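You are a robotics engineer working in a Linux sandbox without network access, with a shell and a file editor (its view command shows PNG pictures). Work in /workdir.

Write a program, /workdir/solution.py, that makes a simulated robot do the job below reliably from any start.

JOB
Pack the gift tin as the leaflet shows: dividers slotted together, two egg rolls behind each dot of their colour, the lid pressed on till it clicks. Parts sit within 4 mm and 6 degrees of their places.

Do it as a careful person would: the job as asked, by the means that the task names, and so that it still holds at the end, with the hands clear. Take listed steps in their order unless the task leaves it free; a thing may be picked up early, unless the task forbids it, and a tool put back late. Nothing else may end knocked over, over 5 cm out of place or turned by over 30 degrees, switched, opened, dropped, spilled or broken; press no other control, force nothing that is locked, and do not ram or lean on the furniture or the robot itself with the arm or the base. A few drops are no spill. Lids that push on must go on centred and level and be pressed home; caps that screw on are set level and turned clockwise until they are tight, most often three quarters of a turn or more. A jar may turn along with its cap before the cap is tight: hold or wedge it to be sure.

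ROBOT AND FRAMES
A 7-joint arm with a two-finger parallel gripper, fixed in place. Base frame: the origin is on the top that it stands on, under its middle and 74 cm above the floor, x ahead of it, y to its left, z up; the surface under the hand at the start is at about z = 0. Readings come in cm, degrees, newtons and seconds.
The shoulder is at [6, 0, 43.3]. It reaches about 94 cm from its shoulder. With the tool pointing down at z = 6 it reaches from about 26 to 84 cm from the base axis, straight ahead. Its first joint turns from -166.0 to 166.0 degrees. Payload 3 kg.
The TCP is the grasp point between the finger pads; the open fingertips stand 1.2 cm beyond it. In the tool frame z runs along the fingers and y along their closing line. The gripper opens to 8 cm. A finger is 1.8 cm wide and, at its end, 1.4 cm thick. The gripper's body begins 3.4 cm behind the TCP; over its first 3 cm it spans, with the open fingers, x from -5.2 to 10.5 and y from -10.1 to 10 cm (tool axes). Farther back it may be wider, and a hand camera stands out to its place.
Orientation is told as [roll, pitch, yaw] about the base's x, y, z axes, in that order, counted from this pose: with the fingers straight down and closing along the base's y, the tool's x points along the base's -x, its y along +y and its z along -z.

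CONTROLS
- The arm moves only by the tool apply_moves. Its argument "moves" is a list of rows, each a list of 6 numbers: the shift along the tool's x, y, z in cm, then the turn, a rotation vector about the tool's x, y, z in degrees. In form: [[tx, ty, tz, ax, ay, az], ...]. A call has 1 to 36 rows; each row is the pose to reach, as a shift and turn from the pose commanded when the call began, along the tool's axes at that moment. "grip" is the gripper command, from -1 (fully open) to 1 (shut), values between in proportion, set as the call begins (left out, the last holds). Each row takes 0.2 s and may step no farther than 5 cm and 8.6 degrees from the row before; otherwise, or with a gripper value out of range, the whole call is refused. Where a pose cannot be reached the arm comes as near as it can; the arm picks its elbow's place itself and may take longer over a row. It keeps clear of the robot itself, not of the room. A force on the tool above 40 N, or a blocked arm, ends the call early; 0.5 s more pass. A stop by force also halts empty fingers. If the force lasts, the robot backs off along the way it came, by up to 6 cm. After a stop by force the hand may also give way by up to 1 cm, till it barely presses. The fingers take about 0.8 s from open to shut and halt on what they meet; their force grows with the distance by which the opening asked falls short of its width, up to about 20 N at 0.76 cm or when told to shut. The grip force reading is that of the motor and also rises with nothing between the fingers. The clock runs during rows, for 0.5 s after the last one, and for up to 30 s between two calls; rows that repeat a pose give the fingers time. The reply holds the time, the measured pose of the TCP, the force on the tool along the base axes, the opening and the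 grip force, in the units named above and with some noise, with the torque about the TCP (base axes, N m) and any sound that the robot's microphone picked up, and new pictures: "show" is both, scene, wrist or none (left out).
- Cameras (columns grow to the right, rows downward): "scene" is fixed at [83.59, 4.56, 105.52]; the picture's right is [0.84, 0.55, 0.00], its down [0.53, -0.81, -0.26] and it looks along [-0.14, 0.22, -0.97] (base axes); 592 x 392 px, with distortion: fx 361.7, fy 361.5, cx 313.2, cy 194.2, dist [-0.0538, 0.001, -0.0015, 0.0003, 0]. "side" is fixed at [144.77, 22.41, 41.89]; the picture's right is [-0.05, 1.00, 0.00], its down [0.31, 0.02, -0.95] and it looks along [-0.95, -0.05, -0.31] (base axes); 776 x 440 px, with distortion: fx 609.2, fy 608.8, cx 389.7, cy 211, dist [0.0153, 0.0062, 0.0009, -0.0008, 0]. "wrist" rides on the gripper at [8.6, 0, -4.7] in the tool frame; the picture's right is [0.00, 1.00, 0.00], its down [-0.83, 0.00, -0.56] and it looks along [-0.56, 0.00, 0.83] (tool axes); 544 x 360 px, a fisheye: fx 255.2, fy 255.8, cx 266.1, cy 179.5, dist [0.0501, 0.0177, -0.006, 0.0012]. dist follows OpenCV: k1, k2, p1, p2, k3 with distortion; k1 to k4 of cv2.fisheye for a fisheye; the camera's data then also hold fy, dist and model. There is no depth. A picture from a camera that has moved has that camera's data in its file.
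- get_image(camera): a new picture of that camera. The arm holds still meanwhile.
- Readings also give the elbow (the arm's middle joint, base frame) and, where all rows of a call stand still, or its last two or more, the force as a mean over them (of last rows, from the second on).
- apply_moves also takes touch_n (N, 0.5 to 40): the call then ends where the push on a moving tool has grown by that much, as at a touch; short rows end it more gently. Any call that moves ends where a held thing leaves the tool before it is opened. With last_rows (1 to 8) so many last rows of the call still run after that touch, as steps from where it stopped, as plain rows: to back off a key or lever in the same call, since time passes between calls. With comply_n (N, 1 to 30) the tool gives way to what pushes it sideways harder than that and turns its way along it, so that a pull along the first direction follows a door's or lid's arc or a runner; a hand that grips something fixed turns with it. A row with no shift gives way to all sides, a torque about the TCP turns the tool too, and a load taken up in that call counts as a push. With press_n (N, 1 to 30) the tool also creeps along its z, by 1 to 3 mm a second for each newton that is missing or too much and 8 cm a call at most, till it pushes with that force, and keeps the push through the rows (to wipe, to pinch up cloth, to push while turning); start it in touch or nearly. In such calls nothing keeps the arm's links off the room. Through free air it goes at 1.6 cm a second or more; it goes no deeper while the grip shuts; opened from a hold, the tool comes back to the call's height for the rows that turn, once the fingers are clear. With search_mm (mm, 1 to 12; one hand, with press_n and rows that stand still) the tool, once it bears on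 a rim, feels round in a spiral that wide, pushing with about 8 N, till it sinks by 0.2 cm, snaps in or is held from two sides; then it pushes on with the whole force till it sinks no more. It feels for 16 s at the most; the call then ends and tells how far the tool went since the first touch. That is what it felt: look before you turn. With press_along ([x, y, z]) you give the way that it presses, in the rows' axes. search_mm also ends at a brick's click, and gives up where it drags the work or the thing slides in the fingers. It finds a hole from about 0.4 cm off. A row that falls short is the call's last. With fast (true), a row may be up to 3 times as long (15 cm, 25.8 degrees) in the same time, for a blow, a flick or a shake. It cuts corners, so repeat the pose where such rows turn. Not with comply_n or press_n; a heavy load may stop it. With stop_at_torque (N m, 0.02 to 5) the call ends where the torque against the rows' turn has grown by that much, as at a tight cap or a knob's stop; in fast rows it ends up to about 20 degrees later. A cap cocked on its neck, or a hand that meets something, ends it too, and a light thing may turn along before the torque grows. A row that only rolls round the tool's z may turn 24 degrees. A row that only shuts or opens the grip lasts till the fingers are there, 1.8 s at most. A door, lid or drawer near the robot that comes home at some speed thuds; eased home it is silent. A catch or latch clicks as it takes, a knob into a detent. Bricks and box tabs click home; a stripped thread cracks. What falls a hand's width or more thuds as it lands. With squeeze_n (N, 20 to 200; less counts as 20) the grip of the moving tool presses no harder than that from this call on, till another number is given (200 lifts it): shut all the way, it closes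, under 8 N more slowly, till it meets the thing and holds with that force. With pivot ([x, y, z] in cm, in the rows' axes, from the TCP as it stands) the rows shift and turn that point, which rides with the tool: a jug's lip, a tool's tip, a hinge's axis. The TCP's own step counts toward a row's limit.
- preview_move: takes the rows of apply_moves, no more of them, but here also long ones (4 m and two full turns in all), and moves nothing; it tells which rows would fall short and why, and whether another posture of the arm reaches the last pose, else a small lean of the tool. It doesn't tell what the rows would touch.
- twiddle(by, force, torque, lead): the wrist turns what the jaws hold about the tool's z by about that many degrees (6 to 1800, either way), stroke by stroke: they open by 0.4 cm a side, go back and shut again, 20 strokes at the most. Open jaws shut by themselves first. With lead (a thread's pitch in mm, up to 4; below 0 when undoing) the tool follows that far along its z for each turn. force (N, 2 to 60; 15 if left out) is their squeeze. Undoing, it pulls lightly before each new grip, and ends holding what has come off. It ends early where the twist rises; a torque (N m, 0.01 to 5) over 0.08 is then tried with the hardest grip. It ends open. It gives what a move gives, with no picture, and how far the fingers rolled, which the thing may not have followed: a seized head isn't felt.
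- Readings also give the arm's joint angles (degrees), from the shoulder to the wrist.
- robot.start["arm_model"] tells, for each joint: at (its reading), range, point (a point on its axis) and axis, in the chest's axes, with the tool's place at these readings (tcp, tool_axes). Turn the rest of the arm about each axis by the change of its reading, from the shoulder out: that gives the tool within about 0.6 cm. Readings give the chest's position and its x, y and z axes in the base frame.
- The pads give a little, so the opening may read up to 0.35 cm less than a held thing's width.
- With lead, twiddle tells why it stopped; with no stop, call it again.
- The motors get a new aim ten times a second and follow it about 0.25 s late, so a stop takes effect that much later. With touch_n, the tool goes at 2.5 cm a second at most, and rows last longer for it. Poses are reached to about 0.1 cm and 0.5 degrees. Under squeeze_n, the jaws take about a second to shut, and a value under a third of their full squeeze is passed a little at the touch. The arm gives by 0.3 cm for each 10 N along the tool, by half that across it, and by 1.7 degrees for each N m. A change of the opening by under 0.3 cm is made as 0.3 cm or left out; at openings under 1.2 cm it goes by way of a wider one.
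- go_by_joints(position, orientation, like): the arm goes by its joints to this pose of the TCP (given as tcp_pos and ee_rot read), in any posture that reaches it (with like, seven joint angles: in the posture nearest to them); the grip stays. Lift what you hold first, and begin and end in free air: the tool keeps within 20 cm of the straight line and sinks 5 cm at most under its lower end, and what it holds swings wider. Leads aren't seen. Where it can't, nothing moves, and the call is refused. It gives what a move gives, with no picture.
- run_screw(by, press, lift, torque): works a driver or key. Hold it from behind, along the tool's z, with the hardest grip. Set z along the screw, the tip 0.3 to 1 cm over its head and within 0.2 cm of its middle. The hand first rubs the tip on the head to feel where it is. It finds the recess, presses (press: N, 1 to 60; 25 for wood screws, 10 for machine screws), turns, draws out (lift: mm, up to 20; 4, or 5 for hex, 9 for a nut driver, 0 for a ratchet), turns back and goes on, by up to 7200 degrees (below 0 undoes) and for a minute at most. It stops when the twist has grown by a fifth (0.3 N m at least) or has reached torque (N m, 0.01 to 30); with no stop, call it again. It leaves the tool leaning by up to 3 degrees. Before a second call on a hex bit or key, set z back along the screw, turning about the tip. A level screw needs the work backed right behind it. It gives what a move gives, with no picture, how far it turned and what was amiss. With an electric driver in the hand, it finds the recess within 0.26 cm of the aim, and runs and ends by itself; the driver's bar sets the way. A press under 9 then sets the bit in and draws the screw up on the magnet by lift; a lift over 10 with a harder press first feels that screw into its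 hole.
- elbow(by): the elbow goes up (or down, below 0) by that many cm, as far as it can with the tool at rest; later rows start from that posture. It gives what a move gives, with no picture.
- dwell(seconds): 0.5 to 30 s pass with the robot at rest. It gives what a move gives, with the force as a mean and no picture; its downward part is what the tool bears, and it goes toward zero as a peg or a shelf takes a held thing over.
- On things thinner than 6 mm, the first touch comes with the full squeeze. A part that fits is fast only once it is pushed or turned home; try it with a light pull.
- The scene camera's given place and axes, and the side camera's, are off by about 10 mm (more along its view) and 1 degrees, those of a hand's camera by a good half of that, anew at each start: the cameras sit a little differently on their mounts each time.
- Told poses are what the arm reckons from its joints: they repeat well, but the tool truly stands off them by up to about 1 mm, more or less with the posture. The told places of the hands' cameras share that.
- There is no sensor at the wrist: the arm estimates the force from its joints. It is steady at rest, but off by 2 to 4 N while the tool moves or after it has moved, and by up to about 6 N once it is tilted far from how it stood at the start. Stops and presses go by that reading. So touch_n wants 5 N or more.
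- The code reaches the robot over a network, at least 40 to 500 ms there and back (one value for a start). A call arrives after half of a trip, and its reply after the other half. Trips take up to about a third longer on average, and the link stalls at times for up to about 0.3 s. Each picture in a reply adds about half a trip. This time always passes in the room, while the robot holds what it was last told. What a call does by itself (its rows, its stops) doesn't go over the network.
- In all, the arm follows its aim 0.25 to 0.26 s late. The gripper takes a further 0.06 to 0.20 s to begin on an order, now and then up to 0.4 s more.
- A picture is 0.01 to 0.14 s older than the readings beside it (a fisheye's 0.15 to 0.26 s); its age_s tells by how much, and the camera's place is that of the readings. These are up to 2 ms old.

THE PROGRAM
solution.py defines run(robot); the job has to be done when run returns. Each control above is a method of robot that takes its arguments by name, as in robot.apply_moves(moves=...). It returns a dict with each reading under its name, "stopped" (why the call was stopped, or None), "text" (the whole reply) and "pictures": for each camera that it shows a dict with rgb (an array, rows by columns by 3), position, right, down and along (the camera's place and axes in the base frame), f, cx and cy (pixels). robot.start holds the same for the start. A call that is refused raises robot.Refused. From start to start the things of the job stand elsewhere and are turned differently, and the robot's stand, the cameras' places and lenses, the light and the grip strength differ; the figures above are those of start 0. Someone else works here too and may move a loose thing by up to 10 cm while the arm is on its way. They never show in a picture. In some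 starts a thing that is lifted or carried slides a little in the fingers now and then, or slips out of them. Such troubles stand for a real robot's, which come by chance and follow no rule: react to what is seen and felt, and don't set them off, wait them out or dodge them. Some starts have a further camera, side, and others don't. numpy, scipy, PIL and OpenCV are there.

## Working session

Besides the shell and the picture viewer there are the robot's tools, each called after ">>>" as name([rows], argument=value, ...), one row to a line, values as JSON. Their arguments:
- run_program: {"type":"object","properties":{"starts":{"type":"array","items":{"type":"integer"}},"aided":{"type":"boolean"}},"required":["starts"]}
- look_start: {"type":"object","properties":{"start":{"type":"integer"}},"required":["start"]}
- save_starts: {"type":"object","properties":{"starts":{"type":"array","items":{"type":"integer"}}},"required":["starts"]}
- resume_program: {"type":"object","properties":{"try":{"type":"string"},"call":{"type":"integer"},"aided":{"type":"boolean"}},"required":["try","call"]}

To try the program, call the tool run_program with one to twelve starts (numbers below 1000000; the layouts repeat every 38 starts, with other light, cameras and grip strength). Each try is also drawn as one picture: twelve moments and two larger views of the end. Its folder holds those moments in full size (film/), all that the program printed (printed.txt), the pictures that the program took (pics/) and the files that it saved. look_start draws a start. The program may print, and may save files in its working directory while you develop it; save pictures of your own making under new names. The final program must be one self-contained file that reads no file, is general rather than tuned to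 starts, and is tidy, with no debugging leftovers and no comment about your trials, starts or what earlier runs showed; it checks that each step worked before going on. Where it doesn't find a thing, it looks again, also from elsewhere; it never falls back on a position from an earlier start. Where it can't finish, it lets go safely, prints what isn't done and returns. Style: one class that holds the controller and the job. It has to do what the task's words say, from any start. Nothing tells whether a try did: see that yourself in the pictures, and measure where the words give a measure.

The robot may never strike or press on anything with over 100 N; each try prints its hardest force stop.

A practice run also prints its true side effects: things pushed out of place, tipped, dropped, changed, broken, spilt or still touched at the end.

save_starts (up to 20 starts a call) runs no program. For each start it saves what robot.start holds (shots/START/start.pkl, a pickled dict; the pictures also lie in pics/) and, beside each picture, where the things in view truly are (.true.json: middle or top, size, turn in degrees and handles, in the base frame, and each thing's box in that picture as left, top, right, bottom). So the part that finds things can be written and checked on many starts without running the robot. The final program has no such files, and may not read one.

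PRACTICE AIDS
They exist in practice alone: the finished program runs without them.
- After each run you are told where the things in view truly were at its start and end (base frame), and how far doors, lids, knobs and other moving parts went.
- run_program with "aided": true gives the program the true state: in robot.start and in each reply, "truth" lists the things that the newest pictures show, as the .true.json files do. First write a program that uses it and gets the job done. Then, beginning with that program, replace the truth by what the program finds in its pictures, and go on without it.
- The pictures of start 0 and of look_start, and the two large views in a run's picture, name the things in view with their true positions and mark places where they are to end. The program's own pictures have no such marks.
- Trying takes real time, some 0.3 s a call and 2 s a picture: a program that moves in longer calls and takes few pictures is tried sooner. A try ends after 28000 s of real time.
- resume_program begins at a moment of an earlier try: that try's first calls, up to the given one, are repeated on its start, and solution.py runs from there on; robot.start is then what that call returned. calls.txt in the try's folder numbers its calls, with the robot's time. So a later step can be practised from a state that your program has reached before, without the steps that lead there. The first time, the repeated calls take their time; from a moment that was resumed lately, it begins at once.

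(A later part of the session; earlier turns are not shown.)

```bash
cd /workdir; wc -l dev/*.py; cat dev/build.sh; cat dev/p1_vision.py
```

```text
   16 dev/a1.py
    7 dev/cal0.py
   85 dev/dbg.py
   36 dev/dims.py
   22 dev/layouts.py
  378 dev/p1_vision.py
  114 dev/p2_arm.py
  654 dev/p3_job.py
   14 dev/r1.py
    8 dev/r2.py
   16 dev/r3.py
   19 dev/r4.py
   12 dev/r5.py
   15 dev/r6.py
   10 dev/r7.py
   10 dev/rolls.py
   27 dev/slide.py
   11 dev/t1.py
   14 dev/t2.py
   12 dev/t3.py
   15 dev/t4.py
    8 dev/t5.py
    4 dev/t6.py
   21 dev/t7.py
    7 dev/t8.py
   33 dev/t9.py
   25 dev/util.py
    1 dev/verb.py
   23 dev/x1.py
   29 dev/x2.py
 1646 total
#!/bin/bash
cd /workdir
if [ "$1" = final ]; then cat dev/p[0-9]_*.py > solution.py; else cat dev/p[0-9]_*.py dev/dbg.py > solution.py; [ -n "$1" ] && cat "$1" >> solution.py; fi
python -c "import ast;ast.parse(open('solution.py').read())" && wc -l solution.py
"""Packs the egg roll gift tin: long divider, short dividers, rolls by flavour, lid.

Lengths are in cm and angles in degrees. A pose is a 4 x 4 matrix. A part's frame lies at the
middle of its foot, with z up and y along the line on which the fingers close on it.
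"""
import itertools

import cv2
import numpy as np
from numpy.linalg import inv, norm
from scipy.optimize import linear_sum_assignment
from scipy.spatial.transform import Rotation

# ---------------------------------------------------------------- poses


def pose(shift=(0, 0, 0), turn=(0, 0, 0)):
    """The pose with this shift and this rotation vector."""
    T = np.eye(4)
    T[:3, :3] = Rotation.from_rotvec(np.array(turn, float), degrees=True).as_matrix()
    T[:3, 3] = shift
    return T


def flat(x, y, yaw, z=0.0):
    return pose((x, y, z), (0, 0, yaw))


def raised(T, by):
    return pose((0, 0, by)) @ T


def downward(point, yaw, tilt=0, roll=0):
    """A tool pose with the fingers down; tilt lifts the camera's side, roll one end of the hand."""
    return pose(point, (0, 0, yaw)) @ pose(turn=(roll, 0, 0)) @ pose(turn=(0, 180 + tilt, 0))


def six(T):
    """Shift and rotation vector of a pose."""
    return np.r_[T[:3, 3], Rotation.from_matrix(T[:3, :3]).as_rotvec(degrees=True)]


def carry(T, points):
    return np.asarray(points, float) @ T[:3, :3].T + T[:3, 3]


def heading(T):
    return np.degrees(np.arctan2(T[1, 0], T[0, 0]))


def unit(v):
    return v / (norm(v, axis=-1, keepdims=True) + 1e-12)


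def frame(x, y, z, origin):
    """The pose whose axes are nearest to these three."""
    u, _, v = np.linalg.svd(np.array([x, y, z], float).T)
    T = pose(origin)
    T[:3, :3] = u @ v
    return T


# ---------------------------------------------------------------- the things

TABLE, PAPER, UNKNOWN = (112, 132, 150), (172, 175, 175), (np.nan,) * 3
WOOD, WOOD_SIDE = (138, 100, 62), (105, 75, 48)
WALNUT, WALNUT_SIDE = (66, 43, 35), (50, 33, 28)
CARD, CARD_EDGE = (150, 150, 143), (190, 190, 185)
GREEN, GREEN_SIDE, NECK = (38, 82, 52), (28, 62, 44), (100, 112, 98)
GOLD, GOLD_DARK, SHINE = (135, 124, 88), (80, 70, 38), (150, 150, 130)
FLAVOURS = {"plain": (160, 120, 58), "cocoa": (62, 38, 30), "green tea": (88, 112, 42),
            "strawberry": (158, 96, 110), "black sesame": (74, 72, 74)}

FLOOR, NECK_FOOT, RIM, PITCH = 1.5, 6.27, 7.7, 2.64
HEIGHT = {"long": 7.7, "short": 7.7, "roll": 8.5, "lid": 4.35}
HALF = {"long": (6.5, 0.1), "short": (2.44, 0.1), "roll": (1.0, 1.0), "lid": (6.94, 2.87)}
RACK_SLOTS = [flat(0, 8.5, 0, 1.2)] + [flat(x, 0, 90, 1.2) for x in (-6.3, -2.1, 2.1, 6.3)]
HOLES = [flat(4.6 * k, y, 0, 0.8) for y in (-2.7, 2.7) for k in range(-2, 3)]
DOTS = np.array([(k * 2.65, -2.72, 4.85) for k in range(-2, 3)])
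LEAFLET_FACE = pose(turn=(61, 0, 0))


def solid(outline, sweep, cap, side=None):
    """A convex outline swept along a vector: its faces, their colours and its edges."""
    a, sweep = np.array(outline, float), np.array(sweep, float)
    b = np.roll(a, -1, 0)
    middle = a.mean(0) + sweep / 2
    end = np.cross(a[1] - a[0], a[2] - a[1])
    normals = unit(np.vstack([np.cross(b - a, sweep), end, end]))
    on = np.vstack([a, a[0], a[0] + sweep])
    normals *= np.sign(((on - middle) * normals).sum(1))[:, None]
    return dict(normals=normals, offsets=(on * normals).sum(1), middle=middle,
                radius=norm(np.vstack([a, a + sweep]) - middle, axis=1).max(),
                colours=np.array([side or cap] * len(a) + [cap] * 2, float),
                edges=np.stack([np.vstack([a, a + sweep, a]), np.vstack([b, b + sweep, a + sweep])], 1))


def limits(*ranges):
    """Ranges as sorted pairs; a single number stands for that much to either side."""
    return np.array([sorted(r) if np.ndim(r) else (-r, r) for r in ranges], float)


def box(x, y, z, top, side=None, corner=0.0):
    (x0, x1), (y0, y1), (z0, z1) = limits(x, y, z)
    c = corner
    ring = [(x0 + c, y0), (x1 - c, y0), (x1, y0 + c), (x1, y1 - c),
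            (x1 - c, y1), (x0 + c, y1), (x0, y1 - c), (x0, y0 + c)][::1 if c else 2]
    return solid([(u, v, z0) for u, v in ring], (0, 0, z1 - z0), top, side)


def disc(middle, radius, sweep, cap, side=None):
    """A cylinder along y or z."""
    t = np.arange(14) * np.pi / 7
    ring = np.outer(np.cos(t), (1, 0, 0)) + np.outer(np.sin(t), (0, 0, 1) if sweep[1] else (0, 1, 0))
    return solid(middle + 1.017 * radius * ring, sweep, cap, side)


def placed(T, solids):
    out = []
    for s in solids:
        normals = s["normals"] @ T[:3, :3].T
        out.append(dict(s, normals=normals, offsets=s["offsets"] + normals @ T[:3, 3],
                        middle=carry(T, s["middle"]), edges=carry(T, s["edges"])))
    return out


def part_model(kind, flavour=None):
    (x, y), h = HALF[kind], HEIGHT[kind]
    if kind == "roll":
        colour = np.array(FLAVOURS.get(flavour, (95, 80, 60)))
        return [disc((0, 0, 0), 0.98, (0, 0, h), tuple(colour), tuple(0.85 * colour)),
                disc((0, 0, h), 0.48, (0, 0, 0.01), tuple(0.3 * colour))]
    if kind == "lid":
        solids = [box(x, y, (0, h), GREEN, corner=0.34)]
        for s in (-1, 1):
            solids += [box(5.9, (s * 2.06, s * 2.18), (h, h + 0.01), GOLD),
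                       box((s * 6.07, s * 6.19), 1.9, (h, h + 0.01), GOLD)]
        return solids
    c = 0.35
    ring = [(c - x, 0), (x - c, 0), (x, c), (x, h - c), (x - c, h), (c - x, h), (-x, h - c), (-x, c)]
    return [solid([(u, -y, z) for u, z in ring], (0, 2 * y, 0), CARD, CARD_EDGE)]


def tin_model():
    solids = [box(10.3, 4.14, (0, 1.15), WOOD, WOOD_SIDE), box(6.56, 2.52, (1.15, FLOOR), GOLD)]
    for s in (-1, 1):
        solids += [box((s * 6.9, s * 8.2), 4.18, (1.15, 3.93), WOOD, WOOD_SIDE),
                   box(6.9, (s * 2.85, s * 4.18), (1.15, 2.33), WOOD, WOOD_SIDE),
                   box(6.56, (s * 2.52, s * 2.54), (FLOOR, RIM), SHINE, GOLD_DARK),
                   box((s * 6.56, s * 6.58), 2.52, (FLOOR, RIM), SHINE, GOLD_DARK)]
        for z, colour in (((1.15, NECK_FOOT), GREEN_SIDE), ((NECK_FOOT, RIM), NECK)):
            solids += [box(6.76, (s * 2.54, s * 2.72), z, SHINE, colour),
                       box((s * 6.58, s * 6.76), 2.72, z, SHINE, colour)]
    return solids


def dots_model(flavours):
    return [disc(middle, radius, (0, -depth, 0), colour) for middle, flavour in zip(DOTS, flavours)
            for radius, depth, colour in ((0.9, 0.01, SHINE), (0.78, 0.02, FLAVOURS[flavour]))]


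def rack_model():
    solids = [box(7.96, (-3.46, 10.4), (0, 1.2), WALNUT, WALNUT_SIDE)]
    for k, slot in enumerate(RACK_SLOTS):
        solids += placed(slot, [box(2.3 if k else 5.2, 1.0, (0, 2.2), WALNUT, WALNUT_SIDE)])
    return solids


def block_model():
    return [box(11.98, 5.29, (0, 4.0), WOOD, WOOD_SIDE)] + [
        disc(hole[:3, 3] + (0, 0, 3.2), 1.2, (0, 0, 0.01), WALNUT) for hole in HOLES]


def leaflet_model():
    """The printed face, in a frame at the middle of its foot; it leans back toward +y."""
    solids = [box(21, (0, 30.4), (-0.1, 0), PAPER), box((5.9, 19.7), (1.8, 7.6), (0, 0.02), GREEN_SIDE)]
    for x, y in (((-6.7, 1.7), (2.0, 8.3)), ((-18, -12.5), (4, 7)), ((-19.3, -11.5), (19.7, 24))):
        solids.append(box(x, y, (0, 0.02), GREEN_SIDE))
    for x, y in itertools.product((-15.5, -5.3, 4.8, 15), (10.8, 19.6)):
        solids.append(box((x - 3, x + 3), (y, y + 3.2), (0, 0.01), NECK))
    return placed(LEAFLET_FACE, solids)


def finger_model(opening):
    """What the fingers hide from the hand camera, in the tool frame."""
    y = opening / 2
    return [box(1.2, (s * near, s * far), z, UNKNOWN) for s in (-1, 1)
            for near, far, z in ((y + 0.15, y + 1.8, (-1.2, 1.5)), (y + 0.6, y + 3.0, (-4, -0.6)))]


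def cast(solids, eye, rays):
    """Colour and distance of what each unit ray from the eye meets first."""
    depth = np.full(len(rays), np.inf)
    colour = np.tile(np.array(TABLE, float), (len(rays), 1))
    for s in solids:
        to = s["middle"] - eye
        spare = to @ to - s["radius"] ** 2
        near = np.flatnonzero(rays @ to > (np.sqrt(spare) if spare > 0 else -np.inf))
        slope = s["normals"] @ rays[near].T + 1e-12
        reach = (s["offsets"] - s["normals"] @ eye)[:, None] / slope
        enter = np.where(slope < 0, reach, -np.inf)
        first = enter.max(0)
        hit = (first > 0) & (first < depth[near]) & (first < np.where(slope > 0, reach, np.inf).min(0))
        depth[near[hit]] = first[hit]
        colour[near[hit]] = s["colours"][enter[:, hit].argmax(0)]
    return colour, depth


# ---------------------------------------------------------------- pictures

MOUNT = frame((0, 1, 0), (-0.8269, 0, -0.5624), (-0.5624, 0, 0.8269), (8.58, 0, -4.72))
OPPONENT = np.array([[0.3, 0.3, 0.3], [0.71, 0, -0.71], [-0.41, 0.82, -0.41]]).T


def project(view, points, camera=None):
    """Pixels of points of the base frame; far outside the picture for those that the lens misses."""
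    T = view["camera"] if camera is None else camera
    x, y, z = np.moveaxis((points - T[:3, 3]) @ T[:3, :3], -1, 0)
    k = view["dist"]
    r = np.hypot(x, y) + 1e-9
    angle = np.arctan2(r, z)
    if view["model"] == "fisheye":
        s = angle * np.polyval([k[3], k[2], k[1], k[0], 1], angle ** 2) / r
        u, v = x * s, y * s
    else:
        a, b = x / np.maximum(z, r / 2), y / np.maximum(z, r / 2)
        r2 = a * a + b * b
        s = np.polyval([k[4], k[1], k[0], 1], r2)
        u = a * s + 2 * k[2] * a * b + k[3] * (r2 + 2 * a * a)
        v = b * s + 2 * k[3] * a * b + k[2] * (r2 + 2 * b * b)
    pixels = np.stack([view["f"] * u + view["cx"], view["fy"] * v + view["cy"]], -1)
    return np.where((angle < 1.05)[..., None], pixels, -1e4)


def sample(view, points):
    """Colours seen at an array of rows of points; NaN outside the picture."""
    return cv2.remap(view["rgb"], project(view, points).astype(np.float32), None, cv2.INTER_LINEAR,
                     borderMode=cv2.BORDER_CONSTANT, borderValue=UNKNOWN)


def tones(rgb):
    """Brightness, warmth and greenness, in a form in which a change of light is a mere offset."""
    return (np.log(np.asarray(rgb) + 12.0) @ (OPPONENT * (0.7, 1.0, 1.5))).astype(np.float32)


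def name_flavours(colours):
    """The flavours that fit these colours best, each used equally often, and the worst misfit."""
    names = list(FLAVOURS) * (len(colours) // len(FLAVOURS))
    seen, known = tones(colours), tones([FLAVOURS[name] for name in names])
    misfit = norm((seen - seen.mean(0))[:, None] - (known - known.mean(0)), axis=2)
    rows, columns = linear_sum_assignment(misfit ** 2)
    return [names[k] for k in columns], misfit[rows, columns].max()


def search(view, solids, middle, span, yaws, cell=0.5, z=3.0):
    """The likeness (1 at best) and the likeliest pose of a thing standing within span of middle."""
    eye, centre = view["camera"][:3, 3], np.array([middle[0], middle[1], z])
    best = (-1.0, flat(*middle, 0))

    def grid(n, step):
        u, v = np.meshgrid(np.arange(-n, n + 1) * step, np.arange(-n, n + 1) * step)
        return centre + np.stack([u, v, 0 * u], -1)

    if np.isnan(sample(view, grid(1, span))).all():
        return best
    corners = np.vstack([s["edges"][:, 0] for s in solids])
    sights = [carry(flat(*middle, yaw), corners) - eye for yaw in yaws]
    shadows = [(eye + p * (z - eye[2]) / np.minimum(p[:, 2:], -3) - centre)[:, :2] for p in sights]
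    half, slide = int(min(np.abs(shadows).max(), 45) / cell + 5), int(span / cell + 1)
    seen = tones(sample(view, grid(half + slide, cell)))
    known = np.isfinite(seen[..., 0]).astype(np.float32)
    seen = cv2.GaussianBlur(np.nan_to_num(seen - np.nanmean(seen, (0, 1))), (0, 0), 0.8) * known[..., None]
    layers = [known, (seen ** 2).sum(2), *cv2.split(seen)]
    rays = unit(grid(half, cell) - eye)
    for yaw, shadow in zip(yaws, shadows):
        mask = np.zeros(rays.shape[:2], np.uint8)
        cv2.fillConvexPoly(mask, cv2.convexHull(np.rint(shadow / cell + half).astype(np.int32)), 1)
        mask = cv2.dilate(mask, cv2.getStructuringElement(cv2.MORPH_ELLIPSE, (7, 7))) > 0
        back = inv(flat(*middle, yaw))
        drawn = np.tile(np.array(TABLE, float), mask.shape + (1,))
        drawn[mask] = cast(solids, carry(back, eye), rays[mask] @ back[:3, :3].T)[0]
        drawn = cv2.GaussianBlur(tones(drawn), (0, 0), 0.8)
        drawn = (drawn - drawn[mask].mean(0)) * mask[..., None]
        count, power, *sums = [cv2.matchTemplate(a, mask.astype(np.float32), cv2.TM_CCORR) for a in layers]
        spread = np.maximum(power - sum(a * a for a in sums) / np.maximum(count, 1), 0)
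        likeness = 2 * cv2.matchTemplate(seen, drawn, cv2.TM_CCORR) / (spread + (drawn ** 2).sum() + 1e-6)
        row, column = np.unravel_index(likeness.argmax(), likeness.shape)
        if likeness[row, column] > best[0]:
            x, y = centre[:2] + (np.array([column, row]) - slide) * cell
            best = (float(likeness[row, column]), flat(x, y, yaw))
    return best


def scan(view, solids, tiles, span, cell, z):
    """The likeliest poses of a thing, best first; tiles pair a place with the yaws to try round it."""
    rough = [search(view, solids, middle, span, yaws, 1.7 * cell, z) for middle, yaws in tiles]
    rough = [T for likeness, T in sorted(rough, key=lambda found: -found[0])[:7] if likeness > 0.2]
    fine = [search(view, solids, T[:2, 3], 8 * cell, heading(T) + np.arange(-12, 13, 4), cell, z) for T in rough]
    return sorted(fine, key=lambda found: -found[0])


def match_edges(view, solids, T, reach, others=()):
    """Points on a thing's visible edges, the pixels where the picture shows them (up to reach
    pixels off), the edges' normals there and how far each match can be trusted."""
    eye, f = view["camera"][:3, 3], view["f"]
    edges = np.vstack([s["edges"] for s in solids])
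    along = edges[:, 1] - edges[:, 0]
    counts = np.ceil(norm(along, axis=1) / norm(carry(T, edges.mean(1)) - eye, axis=1) * f / 5 - 0.2).astype(int)
    which = np.repeat(np.arange(len(edges)), counts)
    share = (np.arange(len(which)) - np.repeat(np.cumsum(counts) - counts, counts) + 0.5) / counts[which]
    points = edges[which, 0] + along[which] * share[:, None]
    sight = carry(T, points) - eye
    scene = placed(T, solids) + list(others)
    clear = cast(scene, eye, unit(sight))[1] > norm(sight, axis=1) - 0.05
    points, sight = points[clear], unit(sight[clear])
    across = unit(np.cross(sight, along[which[clear]] @ T[:3, :3].T)) / f

    steps = np.arange(-2.75, 3, 0.5)
    rays = unit(sight[:, None] + across[:, None] * steps[:, None]).reshape(-1, 3)
    drawn = np.diff(cast(scene, eye, rays)[0].reshape(-1, len(steps), 3) @ OPPONENT, axis=1)
    useful = (norm(drawn[:, len(steps) // 2 - 1], axis=1) > 16) & np.isfinite(drawn).all((1, 2))
    points, sight, across, drawn = [a[useful] for a in (points, sight, across, drawn)]
    if len(points) == 0:
        return points, points[:, :2], points[:, :2], points[:, 0]
    taps = np.arange(len(steps) + 3)
    drawn = np.einsum("ij,njc->nic", np.exp(-0.5 * ((taps[:, None] - taps[2:-2]) / 1.6) ** 2), drawn)
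    drawn /= norm(drawn, axis=(1, 2), keepdims=True)

    slide, tangent = int(2 * reach) + 1, np.cross(across, sight)
    steps = (np.arange(len(taps) + 2 * slide + 1) - len(taps) / 2 - slide) / 2
    line = eye + sight[:, None] + across[:, None] * steps[:, None]
    seen = sum(sample(view, line + k * tangent[:, None]) for k in (-1.5, 0, 1.5)) / 3
    inside = np.isfinite(seen).all((1, 2))
    seen = np.lib.stride_tricks.sliding_window_view(np.diff(np.nan_to_num(seen) @ OPPONENT, axis=1), len(taps), 1)
    product = np.einsum("nsci,nic->ns", seen, drawn)
    likeness = product / (norm(seen, axis=(2, 3)) + 2.5)
    shifts = np.arange(-slide, slide + 1) / 2
    peak = (product[:, 1:-1] >= product[:, :-2]) & (product[:, 1:-1] >= product[:, 2:])
    merit = peak * (likeness * np.exp(-0.25 * (shifts / reach) ** 2))[:, 1:-1]
    k, n = merit.argmax(1) + 1, np.arange(len(points))
    a, b, c = product[n, k - 1], product[n, k], product[n, k + 1]
    shift = shifts[k] + 0.5 * np.clip((a - c) / (2 * (a - 2 * b + c) - 1e-9), -0.5, 0.5)
    trust = np.clip((likeness[n, k] - 0.4) / 0.35, 0, 1) * (merit.max(1) > 0)
    pixels = project(view, eye + sight + across * shift[:, None])
    normals = unit((project(view, eye + sight + tangent) - project(view, eye + sight))[:, ::-1] * (1, -1))
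    return points[inside], pixels[inside], normals[inside], trust[inside]


def misses(view, match, T, camera=None):
    """By how many pixels the matched edges lie off, with the thing at pose T."""
    points, pixels, normals, _ = match
    return ((project(view, carry(T, points), camera) - pixels) * normals).sum(1)


def solve(residuals, trust, doubt, x, scale):
    """Robust least squares; doubt tells how far each unknown may be expected to lie from zero."""
    for _ in range(6):
        r = residuals(x)
        J = np.stack([(residuals(x + 1e-3 * e) - r) / 1e-3 for e in np.eye(len(x))], 1)
        w = 0.25 * trust / (1 + (r / scale) ** 2) ** 2
        x = x - np.linalg.solve(J.T @ (J * w[:, None]) + np.diag(1 / doubt ** 2), J.T @ (r * w) + x / doubt ** 2)
    return x


def fit(view, solids, guess, doubt, reaches=(6, 3, 1.5), others=()):
    """The pose near guess that lays a thing's edges on the picture's, and the share that agree."""
    def moved(v):
        return guess @ pose(v[:3], v[3:])

    x = np.zeros(6)
    for reach in reaches:
        match = match_edges(view, solids, moved(x), reach, others)
        if len(match[0]) < 12:
            return guess, 0.0
        x = solve(lambda v: misses(view, match, moved(v)), match[3], np.array(doubt, float), x, 0.6 * reach)
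    return moved(x), float(np.mean((match[3] > 0.3) & (np.abs(misses(view, match, moved(x))) < 1.0)))
```

```bash
cd /workdir; cat dev/p2_arm.py; cat dev/dbg.py
```

```text
# ---------------------------------------------------------------- the arm

SHOULDER, UPPER_ARM, FOREARM, WRIST = np.array([(6, 0, 43.3), (8.25, 0, 31.6), (-8.25, 0, 38.4), (-8.8, 0, 20.7)])
RANGES = np.array([(-164, 164), (-99, 99), (-164, 164), (33, 174), (-164, 164), (-33, 179), (-209, 119)], float)
HAND_BALLS = np.array([(x, y, -4.5, 1.1) for x in (-0.9, 0.9) for y in np.linspace(-9, 9, 11)]
                      + [(0, y, -7.6, 3.0) for y in np.linspace(-7.3, 7.3, 6)]
                      + [(-4.4, -0.9, -5.2, 1.0), (-4.4, 0.9, -5.2, 1.0), (-3.6, 0, -7, 2.2), (9.2, 0, -5.6, 2.2),
                         (6.5, 0, -7.3, 1.0), (0, -6, -13.5, 3.0), (0, 0, -12.5, 4.5), (0, 0, -16.5, 4.5)])


def spin(axis, angles):
    """Rotation matrices about the y (1) or z (2) axis, for an array of angles."""
    c, s = np.cos(np.radians(angles)), np.sin(np.radians(angles))
    i, j = (axis + 1) % 3, (axis + 2) % 3
    R = np.zeros(np.shape(angles) + (3, 3))
    R[..., axis, axis], R[..., i, i], R[..., j, j], R[..., j, i], R[..., i, j] = 1, c, c, s, -s
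    return R


def links(q):
    """Elbow, wrist and tool poses for rows of joint angles."""
    q = np.atleast_2d(q).T
    R = spin(2, q[0]) @ spin(1, q[1]) @ spin(2, q[2])
    elbow = SHOULDER + R @ UPPER_ARM
    R = R @ spin(1, q[3])
    wrist = elbow + R @ FOREARM
    R = R @ spin(2, q[4]) @ spin(1, q[5])
    tools = np.tile(np.eye(4), (len(R), 1, 1))
    tools[:, :3, 3], tools[:, :3, :3] = wrist + R @ WRIST, R @ spin(2, q[6])
    return elbow, wrist, tools


def postures(T):
    """Rows of joint angles that put the tool at pose T, with the last joint stepped through its range."""
    q7, wrist_side, shoulder_side = [a.ravel() for a in np.meshgrid(np.arange(-206, 118, 3.0), (1, -1), (1, -1))]
    R = T[:3, :3] @ spin(2, -q7)
    d = T[:3, 3] - R @ WRIST - SHOULDER
    bend = ((d ** 2).sum(1) - UPPER_ARM @ UPPER_ARM - FOREARM @ FOREARM) / (2 * norm(UPPER_ARM) * norm(FOREARM))
    straight = np.arctan2(UPPER_ARM[0], UPPER_ARM[2]) - np.arctan2(FOREARM[0], FOREARM[2])
    q4 = np.degrees(straight + np.arccos(np.clip(bend, -1, 1)))
    a, _, b = (spin(1, -q4) @ UPPER_ARM + FOREARM).T
    x, y, z = np.einsum("nij,ni->jn", R, d)
    sine = -y / a
    cosine = wrist_side * np.sqrt(np.maximum(1 - sine ** 2, 0))
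    q5 = np.degrees(np.arctan2(sine, cosine))
    q6 = (np.degrees(np.arctan2(a * cosine, b) - np.arctan2(x, z)) + 90) % 360 - 90
    R = R @ spin(1, -q6) @ spin(2, -q5) @ spin(1, -q4)
    s = shoulder_side
    q1, q2, q3 = np.degrees([np.arctan2(s * R[:, 1, 2], s * R[:, 0, 2]), s * np.arccos(np.clip(R[:, 2, 2], -1, 1)),
                             np.arctan2(s * R[:, 2, 1], -s * R[:, 2, 0])])
    q = np.stack([q1, q2, q3, q4, q5, q6, q7], 1)
    return q[(np.abs(bend) < 1) & (np.abs(sine) < 1) & ((q > RANGES[:, 0] + 2) & (q < RANGES[:, 1] - 2)).all(1)]


def strain(q):
    """How awkward rows of joint angles are: near the ends of their ranges, twisted, or folded up."""
    q = np.atleast_2d(q)
    spare = np.minimum(q - RANGES[:, 0], RANGES[:, 1] - q)
    _, wrist, tools = links(q)
    flange = tools[:, :3, 3] - WRIST[2] * tools[:, :3, 2]
    crowded = sum(np.maximum(23 - norm((p - SHOULDER)[:, :2], axis=1), 0) for p in (wrist, flange))
    return ((3 * np.exp(-spare / 9)).sum(1) + (q[:, 2] / 90) ** 2 + (q[:, 4] / 90) ** 2
            + np.maximum(q[:, 3] - 163, 0) / 3 + 0.7 * crowded)


def obstacle(T, x, y, z, rounding=0.0):
    span = limits(x, y, z)
    return np.r_[inv(T @ pose(span.mean(1)))[:3].ravel(), (span[:, 1] - span[:, 0]) / 2, rounding]


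def gaps(balls, obstacles):
    """For each row of balls (x, y, z, radius), the least distance to the obstacles."""
    o = np.array(obstacles)
    back = o[:, :12].reshape(-1, 3, 4)
    local = (balls[..., :3] @ back[:, :, :3].reshape(-1, 3).T).reshape(balls.shape[:-1] + (-1, 3)) + back[:, :, 3]
    out = np.abs(local) - o[:, 12:15]
    distance = norm(np.maximum(out, 0), axis=-1) + np.minimum(out.max(-1), 0) - o[:, 15]
    return (distance - balls[..., 3:]).min((-2, -1))


def finger_balls(opening):
    return np.array([(0, s * (opening / 2 + y), z, 0.95) for s in (-1, 1)
                     for y, z in ((0.6, 0.3), (0.7, -1.0), (1.7, -2.4))])


def part_balls(kind):
    x, y = HALF[kind]
    return np.array([(u, v, z, 0) for u in np.linspace(-x, x, int(x) + 2) for v in (-y, y) for z in (0, 2, 4)])


STAND = [obstacle(pose(), 200, 200, (-20, 0)), obstacle(pose(), (-20, 14.5), (-14, 22), (0, 10)),
         obstacle(pose((-16.5, 17, 0)), 0, 0, (0, 150), 4.0)]
COLUMN = [obstacle(pose(), (-3, 6), 0.5, (10, 16), 6.8), obstacle(pose(), (6, 6), 0, (10, 44), 5.8)]


def hand_gaps(tools, balls, obstacles):
    """For an array of tool poses, how far the balls that ride on the tool keep from everything."""
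    tools = np.asarray(tools)
    middles = balls[:, :3] @ tools[:, :3, :3].transpose(0, 2, 1) + tools[:, None, :3, 3]
    return gaps(np.concatenate([middles, np.tile(balls[:, 3:], (len(tools), 1, 1))], 2), STAND + COLUMN + obstacles)


def arm_gaps(q, obstacles):
    """For rows of joint angles, how far the arm's links keep from the room."""
    elbow, wrist, tools = links(q)
    chain = [(tools[:, :3, 3] - WRIST[2] * tools[:, :3, 2], 6.0), (wrist, 8.5), ((2 * wrist + elbow) / 3, 8.5),
             ((wrist + 2 * elbow) / 3, 8.0), (elbow, 10.0), ((elbow + SHOULDER) / 2, 8.0)]
    return gaps(np.stack([np.c_[p, np.full(len(p), r)] for p, r in chain], 1), STAND + obstacles)


def between(a, b):
    return np.linspace(a, b, int(np.abs(b - a).max() / 2) + 3)




# ---- development hooks
import pickle, time, traceback
np.set_printoptions(precision=2, suppress=True, linewidth=200)
_fit, _search, _names = fit, search, name_flavours
LOG = []; TRACE = []
_print = print
_out = []
def print(*a):
    if not _out: _out.append(open('log.txt', 'w'))
    _print(*a, file=_out[0], flush=True)
class Spy:
    def __init__(s, r): s.r = r; s.start = r.start; s.Refused = r.Refused; s.n = 0; s.truth = {}
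    def __getattr__(s, name):
        def call(**k):
            s.n += 1
            try: o = getattr(s.r, name)(**k)
            except s.Refused as e:
                print('  #%d REFUSED %s %s' % (s.n, name, str(e)[:30]), np.array(TRACE[-1]['joint angles']).round() if TRACE else '', np.round(k.get('like', 0))); raise
            if name == 'preview_move':
                if 'would fall short' in o: print('  #%d preview: %s' % (s.n, o['text'][:260]))
            elif name != 'get_image':
                m = k.get('moves')
                if VERB or o['stopped'] or o.get('heard') or 'out of reach' in o['text']:
                    print('  #%d %s t%.0f %s p%s F%s w%.2f/%.1f %s %s %s' % (s.n, name[:5], o['clock'], np.array(m[-1]) if m else np.array(o['joint angles']).round(), np.array(o['tcp_pos']), np.array(o['force']), o['grip_width'], o['gripper_force'], (o['stopped'] or '')[:90], o.get('heard', ''), 'OUT OF REACH' * ('out of reach' in o['text'])))
                if name == 'go_by_joints' and np.abs(np.array(o['joint angles']) - k['like']).max() > 8: print('  #%d posture differs' % s.n, np.array(k['like']).round(), np.array(o['joint angles']).round())
            if 'truth' in o: s.truth = o['truth']
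            if name != 'preview_move' and 'tcp_pos' in o:
                TRACE.append(dict(n=s.n, name=name, args=k, **{a: b for a, b in o.items() if a != 'pictures'}))
            return o
        return call
class Dev(GiftTinJob):
    def note(s, *a): print('[#%d t%.0f]' % (s.robot.n, s.state['clock']), *a)
    def true(s, part):
        c = carry(s.where(part), (0, 0, HEIGHT[part['kind']] / 2)); key = part['kind'] if part['kind'] != 'roll' else part['flavour'] + ' egg'
        T = [t for t in s.robot.truth if key in t['name']]
        if not T: return ''
        t = min(T, key=lambda t: norm(t['centre'] - c)); W = s.where(part)
        return 'true-belief %s dyaw %.1f tilt %s(%.1f)' % ((t['centre'] - c) @ W[:3, :3], 0 if part['kind'] == 'roll' else (t['yaw'] - heading(W) + 90) % 180 - 90, t['tilt'], np.degrees(np.arccos(min(1, W[2, 2]))))
    def look(s):
        v = super().look(); v['n'] = s.robot.n
        LOG.append(dict(n=s.robot.n, pic=s.state['pictures']['wrist'], lens=s.lens, hand=s.hand(), places=dict(s.places), parts=[dict(p) for p in s.parts], dots=s.dots, truth=s.robot.truth, state={k: v for k, v in s.state.items() if k not in ('pictures', 'truth')}))
        return v
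    def spot(s, view):
        t = time.process_time(); super().spot(view); s.note('spot', view['model'], {k: six(v)[[0, 1, 5]].round(0).tolist() for k, v in s.places.items()}, '%.0fs' % (time.process_time() - t))
    def calibrate(s):
        v = super().calibrate(); s.note('calibrate', len(v), 'lens', six(s.lens), 'tin', six(s.places['tin'])); return v
    def track(s, name, view, span=0.0):
        a = s.places[name]; FITS.clear(); ok = super().track(name, view, span)
        s.note('track', name, span, ok, FITS, six(inv(a) @ s.places[name])); return ok
    def track_leaflet(s, views):
        a = s.places['leaflet']; FITS.clear(); super().track_leaflet(views); s.note('leaflet', FITS, six(inv(a) @ s.places['leaflet']))
    def take(s, part, seat):
        s.note('TAKE', part['kind'], part['flavour'], s.where(part)[:3, 3]); super().take(part, seat)
        s.note('taken', part['on'], 'w', s.state['grip_width'], s.state['gripper_force'], 'tilt %.0f' % np.degrees(np.arcsin(s.hand()[2, 0])), inv(part['at'])[:3, 3], s.joints().round())
    def in_hand(s, part, view):
        FITS.clear(); a = part['at']; b = s.true(part); r = super().in_hand(part, view); s.note('in_hand %.2f' % r, FITS, six(inv(a) @ part['at']), '| before', b, '| after', s.true(part)); return r
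    def height_over(s, part, view):
        FITS.clear(); r = super().height_over(part, view); s.note('height', part['on'], r if r is None else round(r, 2), FITS, s.true(part)); return r
    def press(s, *a):
        r = super().press(*a); s.note('PRESS', r); return r
    def lower(s, *a):
        r = super().lower(*a)
        if not r: s.note('LOWER FAILED')
        return r
    def recover(s, part):
        s.note('RECOVER', part['kind']); return super().recover(part)
    def route(s, goal):
        r = super().route(goal)
        if r is None: s.note('no route')
        return r
FITS = []
def fit(*a, **k):
    r = _fit(*a, **k); FITS.append(round(r[1], 2)); return r
def name_flavours(c):
    r = _names(c); print('   flavours', [n[:2] for n in r[0]], round(float(r[1]), 2)); return r
VERB = False
LIMIT = 900
def run(robot):
    import faulthandler; faulthandler.dump_traceback_later(LIMIT, exit=True, file=open('hang.txt', 'w'))
    job = Dev(Spy(robot))
    try: job.run()
    except Exception: print(traceback.format_exc()); _print(traceback.format_exc()[-500:])
    job.note('END'); pickle.dump(LOG, open('log.pkl', 'wb')); pickle.dump(TRACE, open('trace.pkl', 'wb')); faulthandler.cancel_dump_traceback_later()
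```

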